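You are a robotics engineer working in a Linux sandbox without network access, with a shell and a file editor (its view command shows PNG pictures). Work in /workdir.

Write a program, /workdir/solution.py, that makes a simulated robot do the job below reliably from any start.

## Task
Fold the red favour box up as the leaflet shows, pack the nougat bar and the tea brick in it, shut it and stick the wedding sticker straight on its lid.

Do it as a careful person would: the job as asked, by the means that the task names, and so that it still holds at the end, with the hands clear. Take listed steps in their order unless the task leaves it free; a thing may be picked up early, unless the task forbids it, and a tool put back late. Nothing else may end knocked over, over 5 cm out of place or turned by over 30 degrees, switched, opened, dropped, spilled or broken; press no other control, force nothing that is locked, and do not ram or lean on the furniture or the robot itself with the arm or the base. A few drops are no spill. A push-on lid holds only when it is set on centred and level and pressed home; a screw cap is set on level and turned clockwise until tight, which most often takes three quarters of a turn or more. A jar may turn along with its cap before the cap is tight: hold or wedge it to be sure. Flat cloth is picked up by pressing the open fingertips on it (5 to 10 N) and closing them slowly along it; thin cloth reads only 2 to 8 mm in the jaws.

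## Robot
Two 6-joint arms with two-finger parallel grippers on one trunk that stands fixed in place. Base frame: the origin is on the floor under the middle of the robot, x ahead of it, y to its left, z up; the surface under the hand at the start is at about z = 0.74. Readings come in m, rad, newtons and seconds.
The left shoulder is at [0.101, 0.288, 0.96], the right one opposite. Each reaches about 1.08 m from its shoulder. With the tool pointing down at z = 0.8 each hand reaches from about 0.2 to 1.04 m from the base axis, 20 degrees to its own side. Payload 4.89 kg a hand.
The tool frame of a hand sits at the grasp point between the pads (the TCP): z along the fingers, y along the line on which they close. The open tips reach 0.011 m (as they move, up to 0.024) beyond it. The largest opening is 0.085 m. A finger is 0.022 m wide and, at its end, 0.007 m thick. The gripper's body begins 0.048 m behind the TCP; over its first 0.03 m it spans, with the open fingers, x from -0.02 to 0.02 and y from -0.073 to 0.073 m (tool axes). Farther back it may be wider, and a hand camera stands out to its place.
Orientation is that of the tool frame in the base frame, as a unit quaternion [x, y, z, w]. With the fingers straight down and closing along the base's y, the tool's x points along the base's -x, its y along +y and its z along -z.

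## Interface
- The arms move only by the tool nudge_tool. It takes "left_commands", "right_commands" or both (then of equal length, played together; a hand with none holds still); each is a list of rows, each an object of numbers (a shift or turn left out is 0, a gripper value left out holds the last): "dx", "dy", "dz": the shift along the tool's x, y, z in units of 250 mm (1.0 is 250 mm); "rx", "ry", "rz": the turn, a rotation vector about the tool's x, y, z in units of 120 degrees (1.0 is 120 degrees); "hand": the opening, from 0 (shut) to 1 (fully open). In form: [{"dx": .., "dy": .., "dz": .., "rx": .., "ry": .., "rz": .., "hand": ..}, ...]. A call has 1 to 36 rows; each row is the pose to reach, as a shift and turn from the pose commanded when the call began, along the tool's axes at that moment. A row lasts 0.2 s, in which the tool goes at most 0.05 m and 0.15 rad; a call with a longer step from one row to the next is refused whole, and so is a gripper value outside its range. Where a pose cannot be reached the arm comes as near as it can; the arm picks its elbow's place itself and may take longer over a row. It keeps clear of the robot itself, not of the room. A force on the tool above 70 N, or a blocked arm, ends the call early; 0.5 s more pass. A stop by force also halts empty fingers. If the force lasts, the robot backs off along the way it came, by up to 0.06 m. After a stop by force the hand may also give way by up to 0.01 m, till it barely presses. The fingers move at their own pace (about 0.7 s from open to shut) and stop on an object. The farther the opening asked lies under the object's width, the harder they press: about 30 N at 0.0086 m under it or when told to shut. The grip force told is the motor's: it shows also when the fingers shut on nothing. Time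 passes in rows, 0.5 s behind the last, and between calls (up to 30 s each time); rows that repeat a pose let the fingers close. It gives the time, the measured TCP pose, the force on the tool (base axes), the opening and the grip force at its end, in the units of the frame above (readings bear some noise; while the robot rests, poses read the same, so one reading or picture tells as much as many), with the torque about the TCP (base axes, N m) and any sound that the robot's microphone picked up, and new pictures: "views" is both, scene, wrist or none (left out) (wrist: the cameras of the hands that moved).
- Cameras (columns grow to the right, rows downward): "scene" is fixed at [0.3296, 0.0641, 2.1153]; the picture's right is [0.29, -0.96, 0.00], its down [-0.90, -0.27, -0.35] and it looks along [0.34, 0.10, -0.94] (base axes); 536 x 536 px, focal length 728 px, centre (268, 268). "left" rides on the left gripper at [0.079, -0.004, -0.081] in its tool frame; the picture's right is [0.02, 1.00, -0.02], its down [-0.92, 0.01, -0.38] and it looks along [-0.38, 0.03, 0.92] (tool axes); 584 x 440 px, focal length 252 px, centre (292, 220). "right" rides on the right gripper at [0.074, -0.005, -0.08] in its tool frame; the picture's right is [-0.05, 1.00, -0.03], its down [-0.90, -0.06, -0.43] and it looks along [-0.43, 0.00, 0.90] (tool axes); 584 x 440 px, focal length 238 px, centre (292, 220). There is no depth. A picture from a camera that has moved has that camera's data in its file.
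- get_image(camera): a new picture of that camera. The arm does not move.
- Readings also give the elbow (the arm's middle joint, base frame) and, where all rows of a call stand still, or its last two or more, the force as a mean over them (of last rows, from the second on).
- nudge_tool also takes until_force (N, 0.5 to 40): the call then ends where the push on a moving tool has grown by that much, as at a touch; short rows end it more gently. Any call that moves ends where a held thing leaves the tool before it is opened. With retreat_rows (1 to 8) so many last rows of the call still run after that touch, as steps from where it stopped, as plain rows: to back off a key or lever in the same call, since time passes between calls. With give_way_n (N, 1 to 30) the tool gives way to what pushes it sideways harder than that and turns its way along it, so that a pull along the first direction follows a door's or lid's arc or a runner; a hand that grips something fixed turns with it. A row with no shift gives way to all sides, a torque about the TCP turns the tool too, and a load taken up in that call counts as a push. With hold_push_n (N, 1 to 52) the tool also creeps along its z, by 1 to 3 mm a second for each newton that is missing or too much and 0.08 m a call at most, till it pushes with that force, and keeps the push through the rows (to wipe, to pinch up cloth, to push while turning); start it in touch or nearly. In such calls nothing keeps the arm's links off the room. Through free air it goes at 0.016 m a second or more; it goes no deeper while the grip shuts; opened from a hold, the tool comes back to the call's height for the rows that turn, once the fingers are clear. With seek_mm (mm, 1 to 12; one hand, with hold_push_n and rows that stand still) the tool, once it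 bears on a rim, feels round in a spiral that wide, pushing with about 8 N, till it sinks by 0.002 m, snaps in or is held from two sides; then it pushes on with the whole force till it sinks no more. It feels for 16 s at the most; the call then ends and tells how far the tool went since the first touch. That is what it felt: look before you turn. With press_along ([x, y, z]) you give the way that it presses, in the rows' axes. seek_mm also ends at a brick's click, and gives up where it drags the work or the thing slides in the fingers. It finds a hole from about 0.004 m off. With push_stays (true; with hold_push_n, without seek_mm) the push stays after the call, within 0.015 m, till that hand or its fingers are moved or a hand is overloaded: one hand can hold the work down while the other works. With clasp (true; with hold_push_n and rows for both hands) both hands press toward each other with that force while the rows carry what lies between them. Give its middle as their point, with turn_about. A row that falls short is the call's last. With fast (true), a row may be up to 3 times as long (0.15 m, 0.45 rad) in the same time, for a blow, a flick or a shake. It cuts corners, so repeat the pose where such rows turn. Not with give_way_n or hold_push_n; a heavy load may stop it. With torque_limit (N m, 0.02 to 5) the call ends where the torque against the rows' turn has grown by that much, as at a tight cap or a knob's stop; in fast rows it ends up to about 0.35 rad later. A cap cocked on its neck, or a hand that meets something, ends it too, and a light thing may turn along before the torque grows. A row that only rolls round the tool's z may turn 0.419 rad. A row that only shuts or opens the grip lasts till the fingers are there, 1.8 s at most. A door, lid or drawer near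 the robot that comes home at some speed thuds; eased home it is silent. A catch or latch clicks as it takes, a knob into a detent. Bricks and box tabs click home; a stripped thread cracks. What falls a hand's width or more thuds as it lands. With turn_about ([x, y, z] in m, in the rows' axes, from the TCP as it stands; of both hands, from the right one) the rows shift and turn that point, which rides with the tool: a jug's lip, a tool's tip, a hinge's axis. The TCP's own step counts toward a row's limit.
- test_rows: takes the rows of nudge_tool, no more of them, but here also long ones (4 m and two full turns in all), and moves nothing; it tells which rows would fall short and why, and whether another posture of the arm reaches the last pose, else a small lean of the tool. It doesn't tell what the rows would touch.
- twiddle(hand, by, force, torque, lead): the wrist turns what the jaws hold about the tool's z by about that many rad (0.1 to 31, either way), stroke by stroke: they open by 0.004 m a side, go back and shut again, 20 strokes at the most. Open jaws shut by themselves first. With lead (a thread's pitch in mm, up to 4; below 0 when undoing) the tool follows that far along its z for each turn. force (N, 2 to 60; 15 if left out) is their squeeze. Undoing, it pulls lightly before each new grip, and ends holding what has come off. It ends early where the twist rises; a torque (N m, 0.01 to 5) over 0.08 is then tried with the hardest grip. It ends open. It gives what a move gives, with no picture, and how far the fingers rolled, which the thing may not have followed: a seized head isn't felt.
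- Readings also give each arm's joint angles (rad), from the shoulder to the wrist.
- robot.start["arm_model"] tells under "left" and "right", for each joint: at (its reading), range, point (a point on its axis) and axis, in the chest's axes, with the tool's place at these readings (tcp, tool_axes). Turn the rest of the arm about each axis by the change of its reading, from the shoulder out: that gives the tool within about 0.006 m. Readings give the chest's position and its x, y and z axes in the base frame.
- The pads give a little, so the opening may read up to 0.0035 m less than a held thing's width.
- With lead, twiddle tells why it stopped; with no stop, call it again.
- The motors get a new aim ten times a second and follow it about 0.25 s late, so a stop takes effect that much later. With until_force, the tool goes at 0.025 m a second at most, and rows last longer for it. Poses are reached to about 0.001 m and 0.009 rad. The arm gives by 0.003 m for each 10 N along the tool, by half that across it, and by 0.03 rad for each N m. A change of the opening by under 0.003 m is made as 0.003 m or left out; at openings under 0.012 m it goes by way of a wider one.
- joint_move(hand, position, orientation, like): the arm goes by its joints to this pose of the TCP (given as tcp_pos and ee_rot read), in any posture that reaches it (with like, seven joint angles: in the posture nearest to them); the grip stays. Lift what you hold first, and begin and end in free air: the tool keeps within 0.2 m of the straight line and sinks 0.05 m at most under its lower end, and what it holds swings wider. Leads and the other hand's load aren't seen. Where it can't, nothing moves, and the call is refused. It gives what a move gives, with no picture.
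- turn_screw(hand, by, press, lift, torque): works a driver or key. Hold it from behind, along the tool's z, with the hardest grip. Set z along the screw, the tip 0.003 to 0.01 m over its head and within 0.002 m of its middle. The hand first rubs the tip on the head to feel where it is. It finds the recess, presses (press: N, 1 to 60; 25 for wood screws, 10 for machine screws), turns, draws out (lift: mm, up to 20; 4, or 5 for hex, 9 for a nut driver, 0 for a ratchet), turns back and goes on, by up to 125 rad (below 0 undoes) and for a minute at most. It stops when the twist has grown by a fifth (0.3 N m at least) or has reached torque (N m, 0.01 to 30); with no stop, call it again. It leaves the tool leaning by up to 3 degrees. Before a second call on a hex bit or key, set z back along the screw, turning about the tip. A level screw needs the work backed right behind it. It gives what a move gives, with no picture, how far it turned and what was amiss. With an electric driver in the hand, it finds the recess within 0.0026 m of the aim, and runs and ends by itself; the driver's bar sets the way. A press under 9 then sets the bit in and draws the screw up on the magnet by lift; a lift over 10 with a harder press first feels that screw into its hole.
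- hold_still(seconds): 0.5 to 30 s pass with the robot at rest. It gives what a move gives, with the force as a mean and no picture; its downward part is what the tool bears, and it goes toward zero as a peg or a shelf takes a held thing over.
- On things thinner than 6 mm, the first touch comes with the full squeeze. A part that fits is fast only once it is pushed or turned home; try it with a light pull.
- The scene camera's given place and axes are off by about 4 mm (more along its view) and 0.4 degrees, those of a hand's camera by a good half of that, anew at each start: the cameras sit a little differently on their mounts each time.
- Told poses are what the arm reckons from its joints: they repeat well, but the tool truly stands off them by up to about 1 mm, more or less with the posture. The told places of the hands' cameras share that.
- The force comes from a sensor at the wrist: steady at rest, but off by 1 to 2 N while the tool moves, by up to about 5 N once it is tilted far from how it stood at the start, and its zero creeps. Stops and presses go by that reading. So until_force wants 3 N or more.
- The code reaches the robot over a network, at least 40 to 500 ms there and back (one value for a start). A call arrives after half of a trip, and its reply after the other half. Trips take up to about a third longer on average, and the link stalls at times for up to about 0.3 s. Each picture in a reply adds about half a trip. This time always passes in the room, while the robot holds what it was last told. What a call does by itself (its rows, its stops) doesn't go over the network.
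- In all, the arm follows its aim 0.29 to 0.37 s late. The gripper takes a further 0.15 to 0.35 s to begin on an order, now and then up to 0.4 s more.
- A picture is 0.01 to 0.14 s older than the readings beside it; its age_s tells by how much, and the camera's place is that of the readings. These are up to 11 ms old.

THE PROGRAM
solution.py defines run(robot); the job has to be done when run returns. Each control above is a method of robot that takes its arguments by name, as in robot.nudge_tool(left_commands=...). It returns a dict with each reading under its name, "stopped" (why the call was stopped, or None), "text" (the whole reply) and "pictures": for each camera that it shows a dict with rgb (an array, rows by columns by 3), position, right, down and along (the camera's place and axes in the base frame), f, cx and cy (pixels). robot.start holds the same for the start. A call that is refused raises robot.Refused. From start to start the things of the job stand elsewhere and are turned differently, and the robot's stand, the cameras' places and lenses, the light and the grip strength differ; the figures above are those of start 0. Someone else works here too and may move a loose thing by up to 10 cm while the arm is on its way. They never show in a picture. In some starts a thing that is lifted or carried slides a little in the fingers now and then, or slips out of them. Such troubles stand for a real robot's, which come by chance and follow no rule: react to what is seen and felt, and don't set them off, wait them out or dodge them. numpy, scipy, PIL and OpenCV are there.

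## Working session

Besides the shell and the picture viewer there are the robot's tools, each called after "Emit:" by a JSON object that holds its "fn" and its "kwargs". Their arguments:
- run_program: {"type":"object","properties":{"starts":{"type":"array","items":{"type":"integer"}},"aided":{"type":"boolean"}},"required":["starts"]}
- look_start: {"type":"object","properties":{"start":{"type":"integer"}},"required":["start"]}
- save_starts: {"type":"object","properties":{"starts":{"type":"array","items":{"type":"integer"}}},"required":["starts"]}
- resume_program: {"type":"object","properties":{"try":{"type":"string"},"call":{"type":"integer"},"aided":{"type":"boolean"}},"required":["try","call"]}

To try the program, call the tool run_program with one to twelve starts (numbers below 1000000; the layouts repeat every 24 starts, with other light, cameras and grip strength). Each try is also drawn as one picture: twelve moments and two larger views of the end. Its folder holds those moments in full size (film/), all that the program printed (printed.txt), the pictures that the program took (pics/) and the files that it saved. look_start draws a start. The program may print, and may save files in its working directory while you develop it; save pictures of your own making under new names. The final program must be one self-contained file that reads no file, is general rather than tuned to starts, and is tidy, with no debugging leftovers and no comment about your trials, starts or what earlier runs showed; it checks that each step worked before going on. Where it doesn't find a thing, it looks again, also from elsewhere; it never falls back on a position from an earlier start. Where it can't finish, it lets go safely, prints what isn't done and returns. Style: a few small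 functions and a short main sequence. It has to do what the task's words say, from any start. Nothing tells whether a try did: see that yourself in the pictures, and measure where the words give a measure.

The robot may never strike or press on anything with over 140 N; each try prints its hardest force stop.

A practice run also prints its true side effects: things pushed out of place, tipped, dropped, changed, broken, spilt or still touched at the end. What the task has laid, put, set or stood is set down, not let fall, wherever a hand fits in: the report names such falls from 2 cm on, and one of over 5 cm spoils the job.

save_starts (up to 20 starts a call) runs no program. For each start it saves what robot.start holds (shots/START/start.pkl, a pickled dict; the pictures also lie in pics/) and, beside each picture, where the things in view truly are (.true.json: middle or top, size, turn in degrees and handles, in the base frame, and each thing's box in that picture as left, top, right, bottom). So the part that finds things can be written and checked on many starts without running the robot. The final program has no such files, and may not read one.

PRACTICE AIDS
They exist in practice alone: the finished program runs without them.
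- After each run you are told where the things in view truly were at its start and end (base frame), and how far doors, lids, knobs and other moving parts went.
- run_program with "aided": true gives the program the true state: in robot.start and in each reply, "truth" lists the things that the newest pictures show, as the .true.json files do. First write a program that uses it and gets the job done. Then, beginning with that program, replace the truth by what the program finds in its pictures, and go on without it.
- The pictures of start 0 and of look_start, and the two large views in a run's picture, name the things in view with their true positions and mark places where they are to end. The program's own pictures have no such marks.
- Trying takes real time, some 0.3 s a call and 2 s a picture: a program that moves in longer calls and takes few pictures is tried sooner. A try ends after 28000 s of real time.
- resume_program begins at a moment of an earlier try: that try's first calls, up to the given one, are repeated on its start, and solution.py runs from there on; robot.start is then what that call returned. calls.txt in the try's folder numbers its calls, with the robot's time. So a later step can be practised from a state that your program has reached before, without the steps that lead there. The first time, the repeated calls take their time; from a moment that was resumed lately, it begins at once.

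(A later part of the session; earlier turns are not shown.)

```bash
cd /workdir; python3 brief.py 073
```

```text
073_start100  [188 107  66; F=45; #52 tilt1/z1 F=89; B=52; B=82; F=88; Lfe=77; Lbe=93; Rfe=77; Rbe=88; Li=33; Lo=39 Li=37; #213 shut 9.2/14; kk; Lo=90 Lt=88; F=88 Li=91; Ri=36 B=88; Ro=40 Ri=35; #277 shut 9.6/21; kk; Ro=89 Ri=86 Rt=93; Rw=88; Lw=90; lid=-34 tuck=61; lid=-35; tuck=62; down z12; in 0,-2; in 30,-1; down z27; in 30,-2 -15,1; lid=-34 tuck=62; closed lid=91; lid=88; pinched 9/32; aloft 7,-19,134/2/39; lid=91; #508 stuck 5,-23/0.9 (5,-22/1/3); DONE 1963
073_start101  [192 117  59; #32 edge mv -75,5/-2; #44 edge mv -23,1/-1; F=43; #62 tilt1/z1 F=89; B=53; B=83; F=87; Lfe=77; Lbe=89; Rfe=79; Rbe=88; Li=40; Lo=43 Li=33; #223 shut 9.6/23; kk; Lo=89 Li=88 Lt=91; Ri=34; Ro=41 Ri=34 B=88; #287 shut 9.2/34; kk; Ro=89 Ri=86 Rt=93; #305 Rw=82(91)!!; Lw=92; lid=-33 tuck=62; lid=-35; tuck=63; down z11; in 1,-0; in 26,-2; in 37,-0; down z24; in 36,0 -11,1; lid=-36 tuck=62; closed lid=91; lid=88; pinched -3/0; aloft 1,-20,130/-1/40; lid=91; #514 stuck -0,-21/-0.3 (-1,-21/-1/2); DONE 2060
073_start102  [197 113  64; #31 edge mv -20,-8/1; F=44; F=89; B=52; #85 tilt1/z1 B=81; F=87; Rfe=78; Rbe=91; Lfe=79; Lbe=87; Ri=36; Ro=41 Ri=35; #209 shut 9.2/34; kk; Ro=89 Ri=91 Rt=89; B=88; Li=35; Lo=41 Li=33; #273 shut 9.6/35; kk; Lo=90 Li=86 Lt=93; Lw=89; Rw=85; lid=-34 tuck=61; lid=-36; tuck=62; down z10; in 2,2; in 34,-1; #415 err 1.8,1.7/0.1; down z24; in 33,-0 -13,1; lid=-36 tuck=62; closed lid=91; lid=87; pinched -11/74; aloft 4,-20,133/-1/39; lid=91; #522 stuck 2,-20/-0.9 (2,-21/-1/2); DONE 1978
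073_start103  [191 118  66; #33 edge mv -17,-7/0; F=45; F=89; B=51; #87 tilt1/z2 B=81; F=88; Lfe=77; #121 mv -5,0/2 Lbe=94; Rfe=78; Rbe=88; F=81; Li=35; Lo=42 Li=34; #212 shut 9.5/21; kk; Lo=89 Li=92 Lt=87; B=88 F=88; Ri=36; Ro=41 Ri=34; #276 shut 9.5/21; kk; Ro=89 Ri=86 Rt=94; Rw=84; Lw=89; lid=-35 tuck=61; tuck=63; down z10; in 3,0; in 33,-1; down z31; in 37,-1 -18,3; lid=-38 tuck=62; closed lid=91; lid=89; pinched 17/3; aloft 4,-20,134/-1/39; lid=90; #506 stuck 1,-21/-0.7 (1,-21/-0/2); DONE 1979
073_start104  [179 108  67; #31 edge mv -16,-2/-0; #42 edge mv -12,-1/-0; F=43; #60 tilt1/z0 F=89; B=53; B=85; F=88; #118 Lfe=-0(80)!!; Lfe=77; #133 mv -7,-0/2 Lbe=96; #153 Rfe=-0(79)!!; Rfe=77; Rbe=88; Li=37; Lo=42 Li=35; #229 shut 9.1/29; kk; Lo=90 Li=91 Lt=89; Ri=37; Ro=41 Ri=34; kk; #294 shut 9.6/39; Ro=89 Ri=85 Rt=94; Rw=90; Lw=88; lid=-33 tuck=62; lid=-35; tuck=62; down z10; in -0,-0; in 26,-1; in 33,-2; down z26; in 31,-2 -16,-1; lid=-35 tuck=63; closed lid=91; lid=87 B=91; pinched -3/0; aloft 3,-20,137/0/39; lid=93; #522 stuck -1,-22/-0.6 (-1,-22/-0/3); DONE 2151
073_start105  [184 119  62; #32 edge mv -38,2/-1; #46 edge mv -10,-0/-0; F=45; F=89; B=52; B=87; F=87; Lfe=79; Lbe=94; Rfe=77; Rbe=88; B=79; Li=34; Lo=42 Li=33; #225 shut 9.2/34; kk; Lo=89 Lt=88; B=88 Li=91; Ri=35; Ro=41 Ri=34; #289 shut 9.2/45; kk; Ro=90 Ri=85 Rt=95; Rw=89; #328 Lw=66(90)!!; Lw=89; lid=-36 tuck=61; lid=-35 tuck=62; down z11; in 1,-4; in 30,-2; in 37,-1; down z25; in 38,-2 -7,1; lid=-37 tuck=60; closed lid=91; lid=88; pinched -2/0; aloft 8,-19,130/-0/39; lid=90; #546 stuck 6,-22/-0.7 (5,-22/-0/2); DONE 2001
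073_start106  [188 114  65; #31 edge mv -10,-5/0; F=45; F=88; B=52; B=85; F=88; Lfe=80; #119 mv -10,-0/3 Lbe=102; Rfe=79; Rbe=89; Li=36; #197 err 2.5,0.7/0.2 Lo=39 Li=36; #213 shut 9.2/21 box -2,-1,4/-0/1; kk; Lo=89 Li=91 Lt=88; Ri=37; Ro=40 Ri=36; #277 shut 9.6/21; kk; Ro=89 Ri=86 Rt=93; Rw=88; Lw=88; lid=-35 tuck=61; lid=-35; tuck=62; down z11; in 1,-2; in 30,-0; in 35,-0; down z24; in 34,-0 -12,0; lid=-36 tuck=62; closed lid=91; lid=88 B=91; pinched 42/116; aloft 3,-19,134/-1/39; lid=89; #506 stuck 0,-20/-0.6 (0,-20/-1/2); DONE 2102
073_start107  [193 108  62; #31 edge mv -25,10/-1; F=45; #49 tilt1/z1 F=89; B=53; B=83; F=87; #108 Lfe=-0(79)!!; Lfe=78; Lbe=89; Rfe=78; Rbe=88; Li=38; Lo=42 Li=34; #215 shut 9.2/31 box 1,0,4/-0/0; kk; Lo=89 Li=89 Lt=91; Ri=35; Ro=41 Ri=36; #279 shut 9.2/30; kk; Ro=90 Ri=86 Rt=94; Rw=90; Lw=88 B=90; lid=-34 tuck=60; lid=-34 tuck=62; #344 err 1.8,1.7/-1.0; #348 bar near None; #368 err 2.6,0.8/-0.7; down z12; in 2,0; in 30,-0; #391 err 2.2,1.7/-0.0; #406 err 2.5,1.7/0.1; #418 err 2.6,0.9/-0.3; down z26; in 29,-1 -15,0; lid=-35 tuck=62; closed lid=91; lid=86; pinched -0/0; aloft 7,-21,131/-0/39; lid=90; #526 stuck 4,-23/-0.0 (4,-23/-0/3); DONE 2204
073_start92  [203 115  60; #31 edge mv -38,-14/-1; #42 edge mv -9,-3/-0; F=44; F=88; B=53; B=82; F=87; Lfe=79; Lbe=89; Rfe=78; Rbe=88; Li=36; Lo=42 Li=34; #222 shut 9.1/17; kk; Lo=89 Li=86 Lt=93; Ri=34; Ro=40 Ri=33 B=88; #286 shut 9.6/24; kk; Ro=89 Ri=86 Rt=93; #304 Rw=81(91)!!; Lw=86; lid=-34 tuck=61; tuck=62; #363 err 0.1,2.4/-0.2; down z9; in -1,-1; in 31,-1; in 36,-1; #395 err 0.1,2.8/-0.3; #399 bar near None; #407 err 0.0,2.9/-0.1; #419 err 0.1,3.0/-0.1!!; down z25; in 36,-1 -11,-1; lid=-35 tuck=62; closed lid=91; lid=87; pinched -1/0; aloft 5,-21,131/-1/39; #525 err -0.9,2.7/0.2 lid=91; #526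 stuck 2,-20/-1.0 (1,-22/-1/2); DONE 2084
073_start99  [193 108  63; #32 edge mv -30,-10/-0; #43 edge mv -5,-2/0; F=45; F=89; B=53; B=83; F=87; Lfe=77; Lbe=89; Rfe=78; Rbe=88; Li=34; Lo=41 Li=34; #223 shut 9.6/22; kk; Lo=89 Li=89 Lt=90; Ri=35; Ro=40 Ri=35; #287 shut 9.6/20; kk; Ro=89 B=90 Ri=86 Rt=93; Rw=88; Lw=92; lid=-34 tuck=61; lid=-34; tuck=62; #359 pick_bar:1385 stopped: stopped in row 4 (left hand): the held thing left the tool; the commanded pose is now the measured one; down z10; in 1,-2; in 24,-1; in 33,-0; down z26; in 32,0 -13,-0; lid=-34 tuck=62; closed lid=91; lid=90; pinched 11/33; aloft 7,-20,130/-1/39; #532 err 2.7,2.0/0.3!! lid=89; #533 stuck 5,-22/-0.6 (3,-21/-1/3); DONE 2052
```

```bash
cd /workdir && ./mk.sh && wc solution.py && cat mk.sh && ls
```

```text
 1548  9929 72780 solution.py
#!/bin/bash
# final build
cd /workdir; cat src/[a-f]_*.py | grep -v 'job\.rep(' > solution.py; python3 -m py_compile solution.py
__pycache__
ang.py
aud.sh
brief.py
dev
ed.py
hist.py
last.sh
lg.sh
lgs.sh
mk.sh
mkd.sh
mkt.sh
mont.py
off.sh
pics
reg.sh
runs
shots
side.py
solution.py
src
start0
tab.py
v
```

```bash
cd /workdir && sed -n 1,520p solution.py
```

```text
"""Folds the red favour box, packs the two bars, shuts the lid and puts the sticker on.

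Lengths are in mm and angles in degrees. The box frame has its origin on the table under the
middle of the box's floor, x toward the lid, y to the left. A side is +1 (left) or -1 (right).
"""
import re

import cv2
import numpy as np
from scipy.spatial.transform import Rotation

X, Y, Z = np.eye(3)
LEFT, RIGHT = 1, -1
TOUCHED, LOST = 'as much as was asked', 'left the tool'
DOWN = np.diag([-1.0, 1.0, -1.0])


class Trouble(Exception):
    """A step did not work and cannot be put right."""


def check(worked, complaint):
    if not worked:
        raise Trouble(complaint)


def unit(v):
    return np.asarray(v, float) / np.linalg.norm(v)


def rot(axis, degrees):
    return Rotation.from_rotvec(unit(axis) * np.radians(degrees)).as_matrix()


def sin(degrees):
    return np.sin(np.radians(degrees))


def cos(degrees):
    return np.cos(np.radians(degrees))


def span(first, last, step):
    return np.linspace(first, last, int(np.ceil(abs(last - first) / step)) + 1)


def tool(spin=0, lean_x=0, lean_y=0):
    """Fingers down and closing along y, spun about the vertical, the wrist leant toward +x and +y."""
    return rot(Y, lean_x) @ rot(X, -lean_y) @ rot(Z, spin) @ DOWN


def tip_reach(gap):
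    """How far the fingertips stand beyond the TCP at this opening."""
    return np.sqrt(57.5 ** 2 - (gap / 2 - 5.5) ** 2) - 33


class Frame:
    def __init__(self, origin=(0, 0, 0), yaw=0.0):
        self.origin, self.yaw = np.array(origin, float), yaw

    @property
    def axes(self):
        return rot(Z, self.yaw)

    def world(self, point):
        return self.origin + np.asarray(point, float) @ self.axes.T

    def local(self, point):
        return (np.asarray(point, float) - self.origin) @ self.axes

    def near(self, other, distance, turn):
        return np.linalg.norm((other.origin - self.origin)[:2]) < distance and abs(other.yaw - self.yaw) < turn


WORLD = Frame()
STILL = (None,)


class Hand:
    """One arm. A waypoint is (point between the fingertips, tool axes, opening), in a frame."""

    def __init__(self, robot, side, readings):
        self.robot, self.side, self.readings = robot, side, readings
        self.name = 'left' if side == LEFT else 'right'
        self.gap, self.clicks = self.width, 0
        self.shoulder = np.add(readings['chest position'], robot.start['arm_model'][self.name]['point'][0]) * 1000

    def read(self, key):
        return np.array(self.readings[f'{self.name}_{key}'], float)

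    @property
    def pose(self):
        return self.read('tcp_pos') * 1000, Rotation.from_quat(self.read('ee_rot')).as_matrix()

    @property
    def width(self):
        return float(self.read('gripper_width')) * 1000

    def tip(self, frame):
        place, axes = self.pose
        return frame.local(place + axes[:, 2] * tip_reach(self.gap))

    def axes(self, frame):
        return frame.axes.T @ self.pose[1]

    def force(self, frame):
        return self.read('ft_force') @ frame.axes

    def parts(self):
        """The corners of blocks that hold the fingers, the hand's camera and its wrist, in the base frame."""
        def block(*slices):
            return tip + np.array([(x, y, -back) for back, xs, ys in slices for x in xs for y in ys]) @ axes.T

        tip, axes, half = self.tip(WORLD), self.axes(WORLD), self.width / 2
        for sign in (1, -1):
            slices = [(back, (-wide, wide), (sign * inner, sign * outer)) for back, wide, inner, outer in (
                (-3, 14, half - 3, half + 11), (36, 17, half - 3, half + 23), (52, 22, half - 6, half + 34), (85, 23, 0, 74))]
            yield from (block(*pair) for pair in zip(slices, slices[1:]))
        yield block((66, (-23, 23), (-40, 40)), (105, (-40, 40), (-45, 45)), (330, (-60, 60), (-60, 60)))

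    def slack(self, frame, tip, axes):
        """How much farther the arm could stretch with its shut fingertips in this pose."""
        along = frame.axes @ axes[:, 2]
        wrist = frame.world(tip) - 266 * along - self.shoulder
        distance = np.hypot(*wrist[:2])
        bearing = np.arctan2(wrist[1], wrist[0]) + self.side * np.arcsin(134 / distance)
        link = unit([-along[2], along[0] * np.cos(bearing) + along[1] * np.sin(bearing)])
        return 817 - np.linalg.norm([np.sqrt(distance ** 2 - 134 ** 2), wrist[2]] - 100 * link)

    def within_reach(self, frame, tip, axes):
        """These tool axes, with the wrist leant toward the shoulder as far as the reach needs."""
        about = np.cross(tip - frame.local(self.shoulder), Z)
        for lean in np.arange(0, 58, .5):
            if self.slack(frame, tip, rot(about, lean) @ axes) > 8:
                return rot(about, lean) @ axes
        raise Trouble(f'the {self.name} hand cannot reach')

    def nudge(self, rows, **options):
        reply = self.robot.nudge_tool(**{self.name + '_commands': rows}, **options)
        self.readings.update(reply)
        self.clicks += ''.join(re.findall('heard:.*', reply['text'])).count('click')
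        if 'out of reach' in reply['text']:
            raise Trouble(f'the {self.name} hand cannot reach')
        if reply['stopped'] and not any(words in reply['stopped'] for words in (TOUCHED, LOST)):
            raise Trouble(f"the {self.name} hand was {reply['stopped']}")
        return reply

    def plan(self, frame, waypoints, step, turn):
        """Cuts the way through the waypoints into TCP poses one row apart."""
        tip, axes, gap = self.tip(frame), self.axes(frame), self.gap
        poses = []
        for waypoint in waypoints:
            to_tip, to_axes, to_gap = (old if new is None else new for old, new in
                                       zip((tip, axes, gap), (*waypoint, None, None)))
            to_axes = self.within_reach(frame, to_tip, to_axes)
            shift, swing = np.subtract(to_tip, tip), Rotation.from_matrix(axes.T @ to_axes).as_rotvec()
            count = int(np.ceil(max(np.linalg.norm(shift) / step, np.degrees(np.linalg.norm(swing)) / turn, 1)))
            for part in np.arange(1, count + 1) / count:
                now = frame.axes @ axes @ Rotation.from_rotvec(swing * part).as_matrix()
                opening = gap + (to_gap - gap) * part
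                poses.append((frame.world(tip + shift * part) - now[:, 2] * tip_reach(opening), now, opening))
            tip, axes, gap = np.array(to_tip, float), to_axes, to_gap
        return poses

    def row(self, start, place, axes, gap):
        change = [*(place - start[0]) @ start[1] / 250,
                  *Rotation.from_matrix(start[1].T @ axes).as_rotvec(degrees=True) / 120]
        row = dict(zip(('dx', 'dy', 'dz', 'rx', 'ry', 'rz'), map(float, change)))
        if gap != self.gap:
            row['hand'], self.gap = float(np.clip(gap / 85, 0, 1)), gap
        return row

    def move(self, frame, *waypoints, step=40, turn=8, **options):
        """Goes through the waypoints; only a touch that was asked for ends the way early."""
        poses, start = self.plan(frame, waypoints, step, turn), self.pose
        while poses:
            batch = poses[:36]
            stopped = self.nudge([self.row(start, *pose) for pose in batch], **options)['stopped']
            if not stopped:
                poses, start = poses[36:], batch[-1]
            elif TOUCHED in stopped:
                return True
            else:
                poses, start = poses[int(re.search(r'row (\d+)', stopped)[1]) - 1:], self.pose
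                self.gap = self.width
        return False

    def shift(self, frame, by, **options):
        return self.move(frame, (self.tip(frame) + by,), **options)

    def grip(self, gap):
        self.gap = gap
        self.nudge([{'hand': gap / 85}])
        return self.width

    def touch(self, frame, by, force=3):
        """Moves by at most this much; tells whether something was met."""
        return self.shift(frame, by, step=2.5, until_force=force)

    def push(self, frame, along, force, *waypoints, **options):
        """Goes through the waypoints while it keeps up a push."""
        return self.move(frame, *waypoints, hold_push_n=force,
                         press_along=(unit(along) @ self.axes(frame)).tolist(), **options)

    def press(self, force, sideways=0 * Z):
        """Presses down, with just this share of the force to a side, until the hand is next moved."""
        self.push(WORLD, sideways - Z, force, *[STILL] * 5, push_stays=True)
        for _ in range(2):
            drag = self.force(WORLD) * [1, 1, 0] + force * sideways
            if np.linalg.norm(drag) > 3.5:
                self.push(WORLD, sideways - Z, force, (self.tip(WORLD) + .17 * drag,), STILL, STILL, push_stays=True)

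    def wait(self, seconds):
        self.readings.update(self.robot.hold_still(seconds=seconds))


FRONT, BACK = -1, 1
SIDES = ENDS = (1, -1)
CARD = 3.0


def round_about(corners):
    """Points along the sides of a polygon, in order."""
    return np.linspace(corners, np.roll(corners, -1, 0), 6, endpoint=False, axis=1).reshape(-1, 3)


class Box(Frame):
    """The carton: where it lies, its length, width and height, and how far each flap is folded."""

    def __init__(self, origin, yaw, size, folds=()):
        super().__init__(origin, yaw)
        self.L, self.W, self.H = size
        self.folds = dict(folds)

    def placed(self, origin, yaw):
        return Box(origin, yaw, (self.L, self.W, self.H), self.folds)

    def flaps(self):
        """Each flap as it lies flat: name, parent, a point of its crease, outward, along, outline."""
        L, W, H = self.L, self.W, self.H

        def both(*half):
            return [*half, *[(out, -along) for out, along in half[::-1]]]

        wall, lid, tuck, ear, wing = L / 2 - 3, L / 2 - 11, L / 2 - 15.7, .45 * W + 1.4, H - 5
        yield 'floor', None, -W / 2 * X, X, Y, both((0, L / 2), (W, L / 2))
        yield ('wall', FRONT), 'floor', -W / 2 * X, -X, Y, both((0, wall), (H, wall), (H, 11), (H - 8, 8), (H - 11, 2))
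        yield ('wall', BACK), 'floor', W / 2 * X, X, Y, both((0, wall), (H + 1, wall))
        yield 'lid', ('wall', BACK), (W / 2 + H + 1) * X, X, Y, both((0, lid), (W - 3, lid))
        yield 'tuck', 'lid', (1.5 * W + H - 2) * X, X, Y, both((0, tuck), (H - 27, tuck), (H - 13, tuck - 6), (H - 7, tuck - 20))
        for side in SIDES:
            out = side * Y
            for end in ENDS:
                yield (('ear', end, side), ('wall', end), end * W / 2 * X + (L / 2 - 3.5) * out, out, end * X,
                       [(0, 3.5), (ear, 3.5), (ear, H - 17), (25, H - 3), (0, H - 3)])
            yield ('outer', side), 'floor', L / 2 * out, out, X, both((0, W / 2 + 1), (H, W / 2 + 1))
            yield ('rim', side), ('outer', side), (L / 2 + H) * out, out, X, both((0, W / 2 - 3), (6.9, W / 2 - 3))
            yield ('inner', side), ('rim', side), (L / 2 + H + 6.9) * out, out, X, both((0, W / 2 - 3), (H - 1.9, W / 2 - 5.5))
            yield (('wing', side), 'lid', (W / 2 + H + 1) * X + lid * out, out, X,
                   np.array([(0, .01), (.26, .05), (.52, .165), (.75, .3), (.92, .43), (1, .57), (1, .72), (0, .88)]) * (wing, W - 3))

    def panels(self):
        """Each flap as it now stands: a point of its crease, its axes (outward, along, inner face), its outline."""
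        moves, panels = {None: (np.eye(3), CARD / 2 * Z)}, {}
        for name, parent, crease, outward, along, outline in self.flaps():
            turn, shift = moves[parent]
            place, turn = turn @ crease + shift, turn @ rot(np.cross(outward, Z), self.folds.get(name, 0))
            moves[name] = turn, place - turn @ crease
            panels[name] = place, np.array([outward, along, Z]) @ turn.T, np.array(outline, float)
        return panels

    def faces(self):
        """The card's red faces and its bare cut edges, each as (corners, outward normal, whether it is red)."""
        panels, faces = self.panels(), []
        places, lines = zip(*[(place, axes[1]) for place, axes, _ in panels.values()])
        for place, axes, outline in panels.values():
            ring, lift = place + outline @ axes[:2], axes[2] * CARD / 2
            faces += [(ring + lift, lift, True), (ring - lift, -lift, True)]
            on_crease = np.linalg.norm(np.cross(ring[:, None] - places, lines), axis=2) < 1
            after = np.roll(ring, -1, 0)
            normals = np.cross(after - ring, np.cross(ring, after).sum(0))
            for a, b, normal, crease in zip(ring, after, normals, (on_crease & np.roll(on_crease, -1, 0)).any(1)):
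                faces.append((np.array([a + lift, b + lift, b - lift, a - lift]), normal, crease))
        return faces


class Block(Frame):
    """A bar or the sticker: a block round its origin."""

    def __init__(self, origin, yaw, size):
        super().__init__(origin, yaw)
        self.size = np.array(size, float)

    def faces(self):
        square = np.array([(1, 1, 1), (-1, 1, 1), (-1, -1, 1), (1, -1, 1)]) / 2
        return [(sign * np.roll(square, k, 1) * self.size, sign * np.roll(Z, k), True) for k in range(3) for sign in (1, -1)]

    def outline(self):
        """Points all round its top, in the base frame."""
        return round_about(self.world(self.faces()[0][0]))


RED = .55
BAR, BAR_ON_EDGE, STICKER, FEEDER = (140, 42, 20), (140, 20, 42), (76, 60, .4), (118, 120, 75)


class View:
    """A picture with its camera's place. The error of that place (a turn and a shift) is learnt from the blank."""

    def __init__(self, picture, error, hands=()):
        rgb = picture['rgb'].astype(np.float32)
        self.place, self.axes = np.array(picture['position']) * 1000, np.array([picture[k] for k in ('right', 'down', 'along')])
        self.f, self.centre, self.error = picture['f'], np.array([picture['cx'], picture['cy']]) - .5, error
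        self.logs = np.log(rgb + 8)
        r, g, b = self.logs.transpose(2, 0, 1)
        self.colour = np.dstack([r - g, b - g, g / 4])
        self.redness, self.paint, self.light = r - g, rgb[..., 0] - 1.2 * rgb[..., 1], rgb[..., 1]
        self.tint = np.maximum(np.log((rgb[..., 0] + 1) / (rgb[..., 1] + 1)), -.2)
        self.lit, self.hidden = np.clip(rgb.max(2) / 20 - .5, 0, 1), np.zeros(g.shape, np.uint8)
        for part in (part for hand in hands for part in hand.parts()):
            part = part[self.depth(part) > 12]
            if len(part) > 2:
                cv2.fillConvexPoly(self.hidden, cv2.convexHull(np.int32(self.pixels(part))), 1)
        self.red = np.float32((self.redness > RED) - .5) * (1 - self.hidden)

    def depth(self, points):
        return (points - self.place) @ self.axes[2]

    def pixels(self, points):
        a, b, c = np.radians(self.error[:3])
        seen = (points - self.place) @ (self.axes.T @ [[1, c, -b], [-c, 1, a], [b, -a, 1]]) + self.error[3:]
        return self.centre + self.f * seen[..., :2] / np.maximum(seen[..., 2:], 1)

    def rays(self, pixels):
        return (pixels - self.centre) / self.f @ self.axes[:2] + self.axes[2]

    def point(self, pixel, height):
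        """The point at this height that shows at this pixel."""
        aim = np.array(pixel, float)
        for _ in range(3):
            ray = self.rays(aim)
            point = self.place + ray * (height - self.place[2]) / ray[2]
            aim += pixel - self.pixels(point)
        return point

    def from_above(self, image, frame, half, cell):
        """The image laid on the frame's plane: rows along x, columns along y."""
        x, y = np.meshgrid(*[np.arange(-(h // cell), h // cell + 1) * cell for h in half], indexing='ij')
        return sample(image, self.pixels(frame.world(np.dstack([x, y, 0 * x]))))

    def shown(self, shape):
        """The shape's faces that are turned to the camera: index of the first corner, corners, normal, colour."""
        first, axes = 0, shape.axes
        for corners, normal, painted in shape.faces():
            corners, normal = shape.origin + corners @ axes.T, axes @ normal
            if (corners[0] - self.place) @ normal < 0 and self.depth(corners).min() > 12:
                yield first, corners, normal, painted
            first += len(corners)

    def silhouette(self, shape, margin=0):
        covered = np.pad(0 * self.red, margin)
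        for corners, _, _ in shape.faces():
            ring = round_about(shape.world(corners))
            if (self.depth(ring) > 12).any():
                cv2.fillPoly(covered, [np.int32(self.pixels(ring[self.depth(ring) > 12]) + margin + .5)], 1)
        return covered

    def edges(self, shape, step=5):
        """Points at which the shape's colour should end: two corners, the share between them, the way out."""
        faces, ends, shares, outs, at = list(self.shown(shape)), [], [], [], []
        for first, corners, _, _ in (face for face in faces if face[3]):
            ring = self.pixels(corners)
            turn = np.sign(cv2.contourArea(np.float32(ring), True))
            for i, j in zip(range(len(ring)), np.roll(range(len(ring)), -1)):
                run = ring[j] - ring[i]
                count = int(min(np.linalg.norm(corners[j] - corners[i]) / step, np.linalg.norm(run) / 2))
                for share in (np.arange(count) + .5) / max(count, 1):
                    ends.append((first + i, first + j))
                    shares.append(share)
                    at.append(ring[i] + share * run)
                    outs.append(turn * unit([run[1], -run[0]]))
        ends, shares, outs, at = np.int32(ends).reshape(-1, 2), np.array(shares), np.reshape(outs, (-1, 2)), np.reshape(at, (-1, 2))
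        if not len(at):
            return ends, shares, outs
        probes = np.stack([at - 1.5 * outs, at + 1.5 * outs])
        rays, nearest, colour = self.rays(probes), np.full(probes.shape[:2], np.inf), np.zeros(probes.shape[:2], bool)
        for _, corners, normal, painted in faces:
            depth = (corners[0] - self.place) @ normal / np.minimum(rays @ normal, -1e-9)
            hit = inside(probes, self.pixels(corners)) & (depth < nearest)
            nearest[hit], colour[hit] = depth[hit], painted
        keep = colour[0] & ~colour[1] & (sample(1 - self.hidden, probes, cv2.BORDER_CONSTANT) > 0).all(0)
        return ends[keep], shares[keep], outs[keep]

    def profiles(self, image, at, outs, reach):
        """The image across each edge point, from inside to outside, in half pixels."""
        across = at[:, None] + outs[:, None] * np.arange(-reach, reach + .25, .5)[:, None]
        return sum(sample(image, across + k * outs[:, None, ::-1] * [1, -1]) for k in (-1.5, 0, 1.5)) / 3


def sample(image, pixels, border=cv2.BORDER_REPLICATE):
    return cv2.remap(image, np.float32(pixels), None, cv2.INTER_LINEAR, borderMode=border)


def inside(points, ring):
    (x, y), a, b = np.moveaxis(points[..., None, :], -1, 0), ring.T, np.roll(ring, 1, 0).T
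    crossing = ((a[1] > y) != (b[1] > y)) & (x < a[0] + (y - a[1]) * (b[0] - a[0]) / (b[1] - a[1] + 1e-9))
    return crossing.sum(-1) % 2 == 1


def red_edge(profile):
    """How sharp the step out of red card is along a profile, and how surely it is one."""
    paint, redness = profile('paint'), profile('redness')
    return paint[:, 2:-6] - paint[:, 6:-2], np.clip((redness[:, :-8] - redness[:, 8:] - .1) / .3, 0, 1)


def white_edge(profile):
    light = profile('light')
    return light[:, 2:-6] - light[:, 6:-2], np.clip(np.log((light[:, :-8] + 8) / (light[:, 8:] + 8)) / .4 - .5, 0, 1)


def corners_of(shape):
    return shape.world(np.concatenate([face[0] for face in shape.faces()]))


def along_edges(corners, ends, shares):
    return corners[ends[:, 0]] + (corners[ends[:, 1]] - corners[ends[:, 0]]) * shares[:, None]


def measure(view, shape, corners, kind, within):
    """Seeks each edge of the shape within so many mm; gives the points, where they show, and how surely."""
    ends, shares, outs = view.edges(shape)
    if not len(ends):
        return ends, shares, outs, shares, shares
    points = along_edges(corners, ends, shares)
    at, reach = view.pixels(points), np.clip(within * view.f / view.depth(points), 1.5, 40)
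    most = np.ceil(reach.max())
    sharp, sure = kind(lambda name: view.profiles(getattr(view, name), at, outs, most + 2))
    offsets = np.arange(-most, most + .25, .5)
    strength = np.maximum(sharp, 0) * sure
    best = (np.sqrt(strength) * np.maximum(1 - (offsets / (reach[:, None] + .5)) ** 4, 0)).argmax(1)
    weights = strength ** 2 * (abs(offsets - offsets[best, None]) <= 1) + 1e-9
    found = (at * outs).sum(1) + (weights * offsets).sum(1) / weights.sum(1)
    return ends, shares, outs, found, sure[np.arange(len(best)), best]


def support(views, shape, kind, within=1.5):
    """How many of the shape's edge points show where they should, and how many should show."""
    corners = corners_of(shape)
    sure = np.concatenate([measure(view, shape, corners, kind, within)[4] for view in views])
    return sure.sum(), len(sure)


def fit(views, shape, kind, unknowns, ranges=(12, 7, 4, 2.5)):
    """Moves the unknowns, each (holder, key, spread), till the shape's edges lie on those in the pictures."""
    def misses(corners):
        return np.concatenate([found - (view.pixels(along_edges(corners, ends, shares)) * outs).sum(1)
                               for view, (ends, shares, outs, found, _) in zip(views, seen)])

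    spreads, moved = np.array([spread for _, _, spread in unknowns], float), np.zeros(len(unknowns))
    for within in ranges:
        corners = corners_of(shape)
        seen = [measure(view, shape, corners, kind, within) for view in views]
        miss, sure, slopes = misses(corners), np.concatenate([s[4] for s in seen]), []
        for holder, key, _ in unknowns:
            holder[key] += .01
            slopes.append((miss - misses(corners_of(shape))) / .01)
            holder[key] -= .01
        slopes, step = np.array(slopes), 0 * moved
        for scale in np.geomspace(within, .7, 10):
            weighted = slopes * sure / (1 + ((miss - step @ slopes) / scale) ** 2) ** 2 / 6
            step = np.linalg.solve(weighted @ slopes.T + np.diag(spreads ** -2), weighted @ miss - moved / spreads ** 2)
        moved += step
        for (holder, key, _), change in zip(unknowns, step):
            holder[key] += change


def placing(shape, spread=10):
    return [(shape.origin, 0, spread), (shape.origin, 1, spread), (vars(shape), 'yaw', spread / 2)]


def seek_box(view, box):
    """A copy of the box, put where its shape covers the most red."""
    def match(yaw):
        shape = view.silhouette(box.placed(box.origin, yaw), 100)
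        x, y, w, h = cv2.boundingRect(np.uint8(shape))
        _, most, _, where = cv2.minMaxLoc(cv2.matchTemplate(np.pad(view.red, 100), shape[y:y + h, x:x + w], cv2.TM_CCORR))
        return most, yaw, np.subtract(where, (x, y))

    _, yaw, shift = max(map(match, box.yaw + np.arange(-40, 41, 5)))
    return box.placed(view.point(view.pixels(box.origin) + shift, box.origin[2]), yaw)


def settle(views, box, flaps, swings):
    """Fits the box's place and flaps to the views, and tells how well they then agree."""
    def agreement(folds=()):
        box.folds.update(folds)
        seen, due = support(views, box, red_edge)
        return seen - .3 * due + sum((view.red * view.silhouette(box)).sum() for view in views) / 40

    def folds(spread):
        return [(box.folds, flap, spread if flap in flaps else 3) for flap in box.folds]

    if len(swings):
        fit(views, box, red_edge, placing(box, 6) + folds(.01), (10, 5))
        first, expected = flaps[0], box.folds[flaps[0]]
        box.folds[first] = expected + max(swings, key=lambda swing: agreement({first: expected + swing}) - abs(swing) / 20)
    fit(views, box, red_edge, placing(box, 6) + folds(10), (5, 4, 2.5) if len(swings) else (12, 7, 4, 2.5))
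    return agreement()


def find_blank(view, table):
    box = Box((750, 0, table), 0, (190, 113, 63))
    count, _, stats, middles = cv2.connectedComponentsWithStats(np.uint8(cv2.blur(view.redness, (5, 5)) > RED))
    if count < 2:
        return None
    largest = 1 + stats[1:, cv2.CC_STAT_AREA].argmax()
    middle, best = view.point(middles[largest], table), (0,)
    shape = np.zeros((151, 151), np.float32)
    for corners, _, _ in box.faces():
        cv2.fillPoly(shape, [np.int32(corners[:, 1::-1] / 4 + 75.5)], 1)
```

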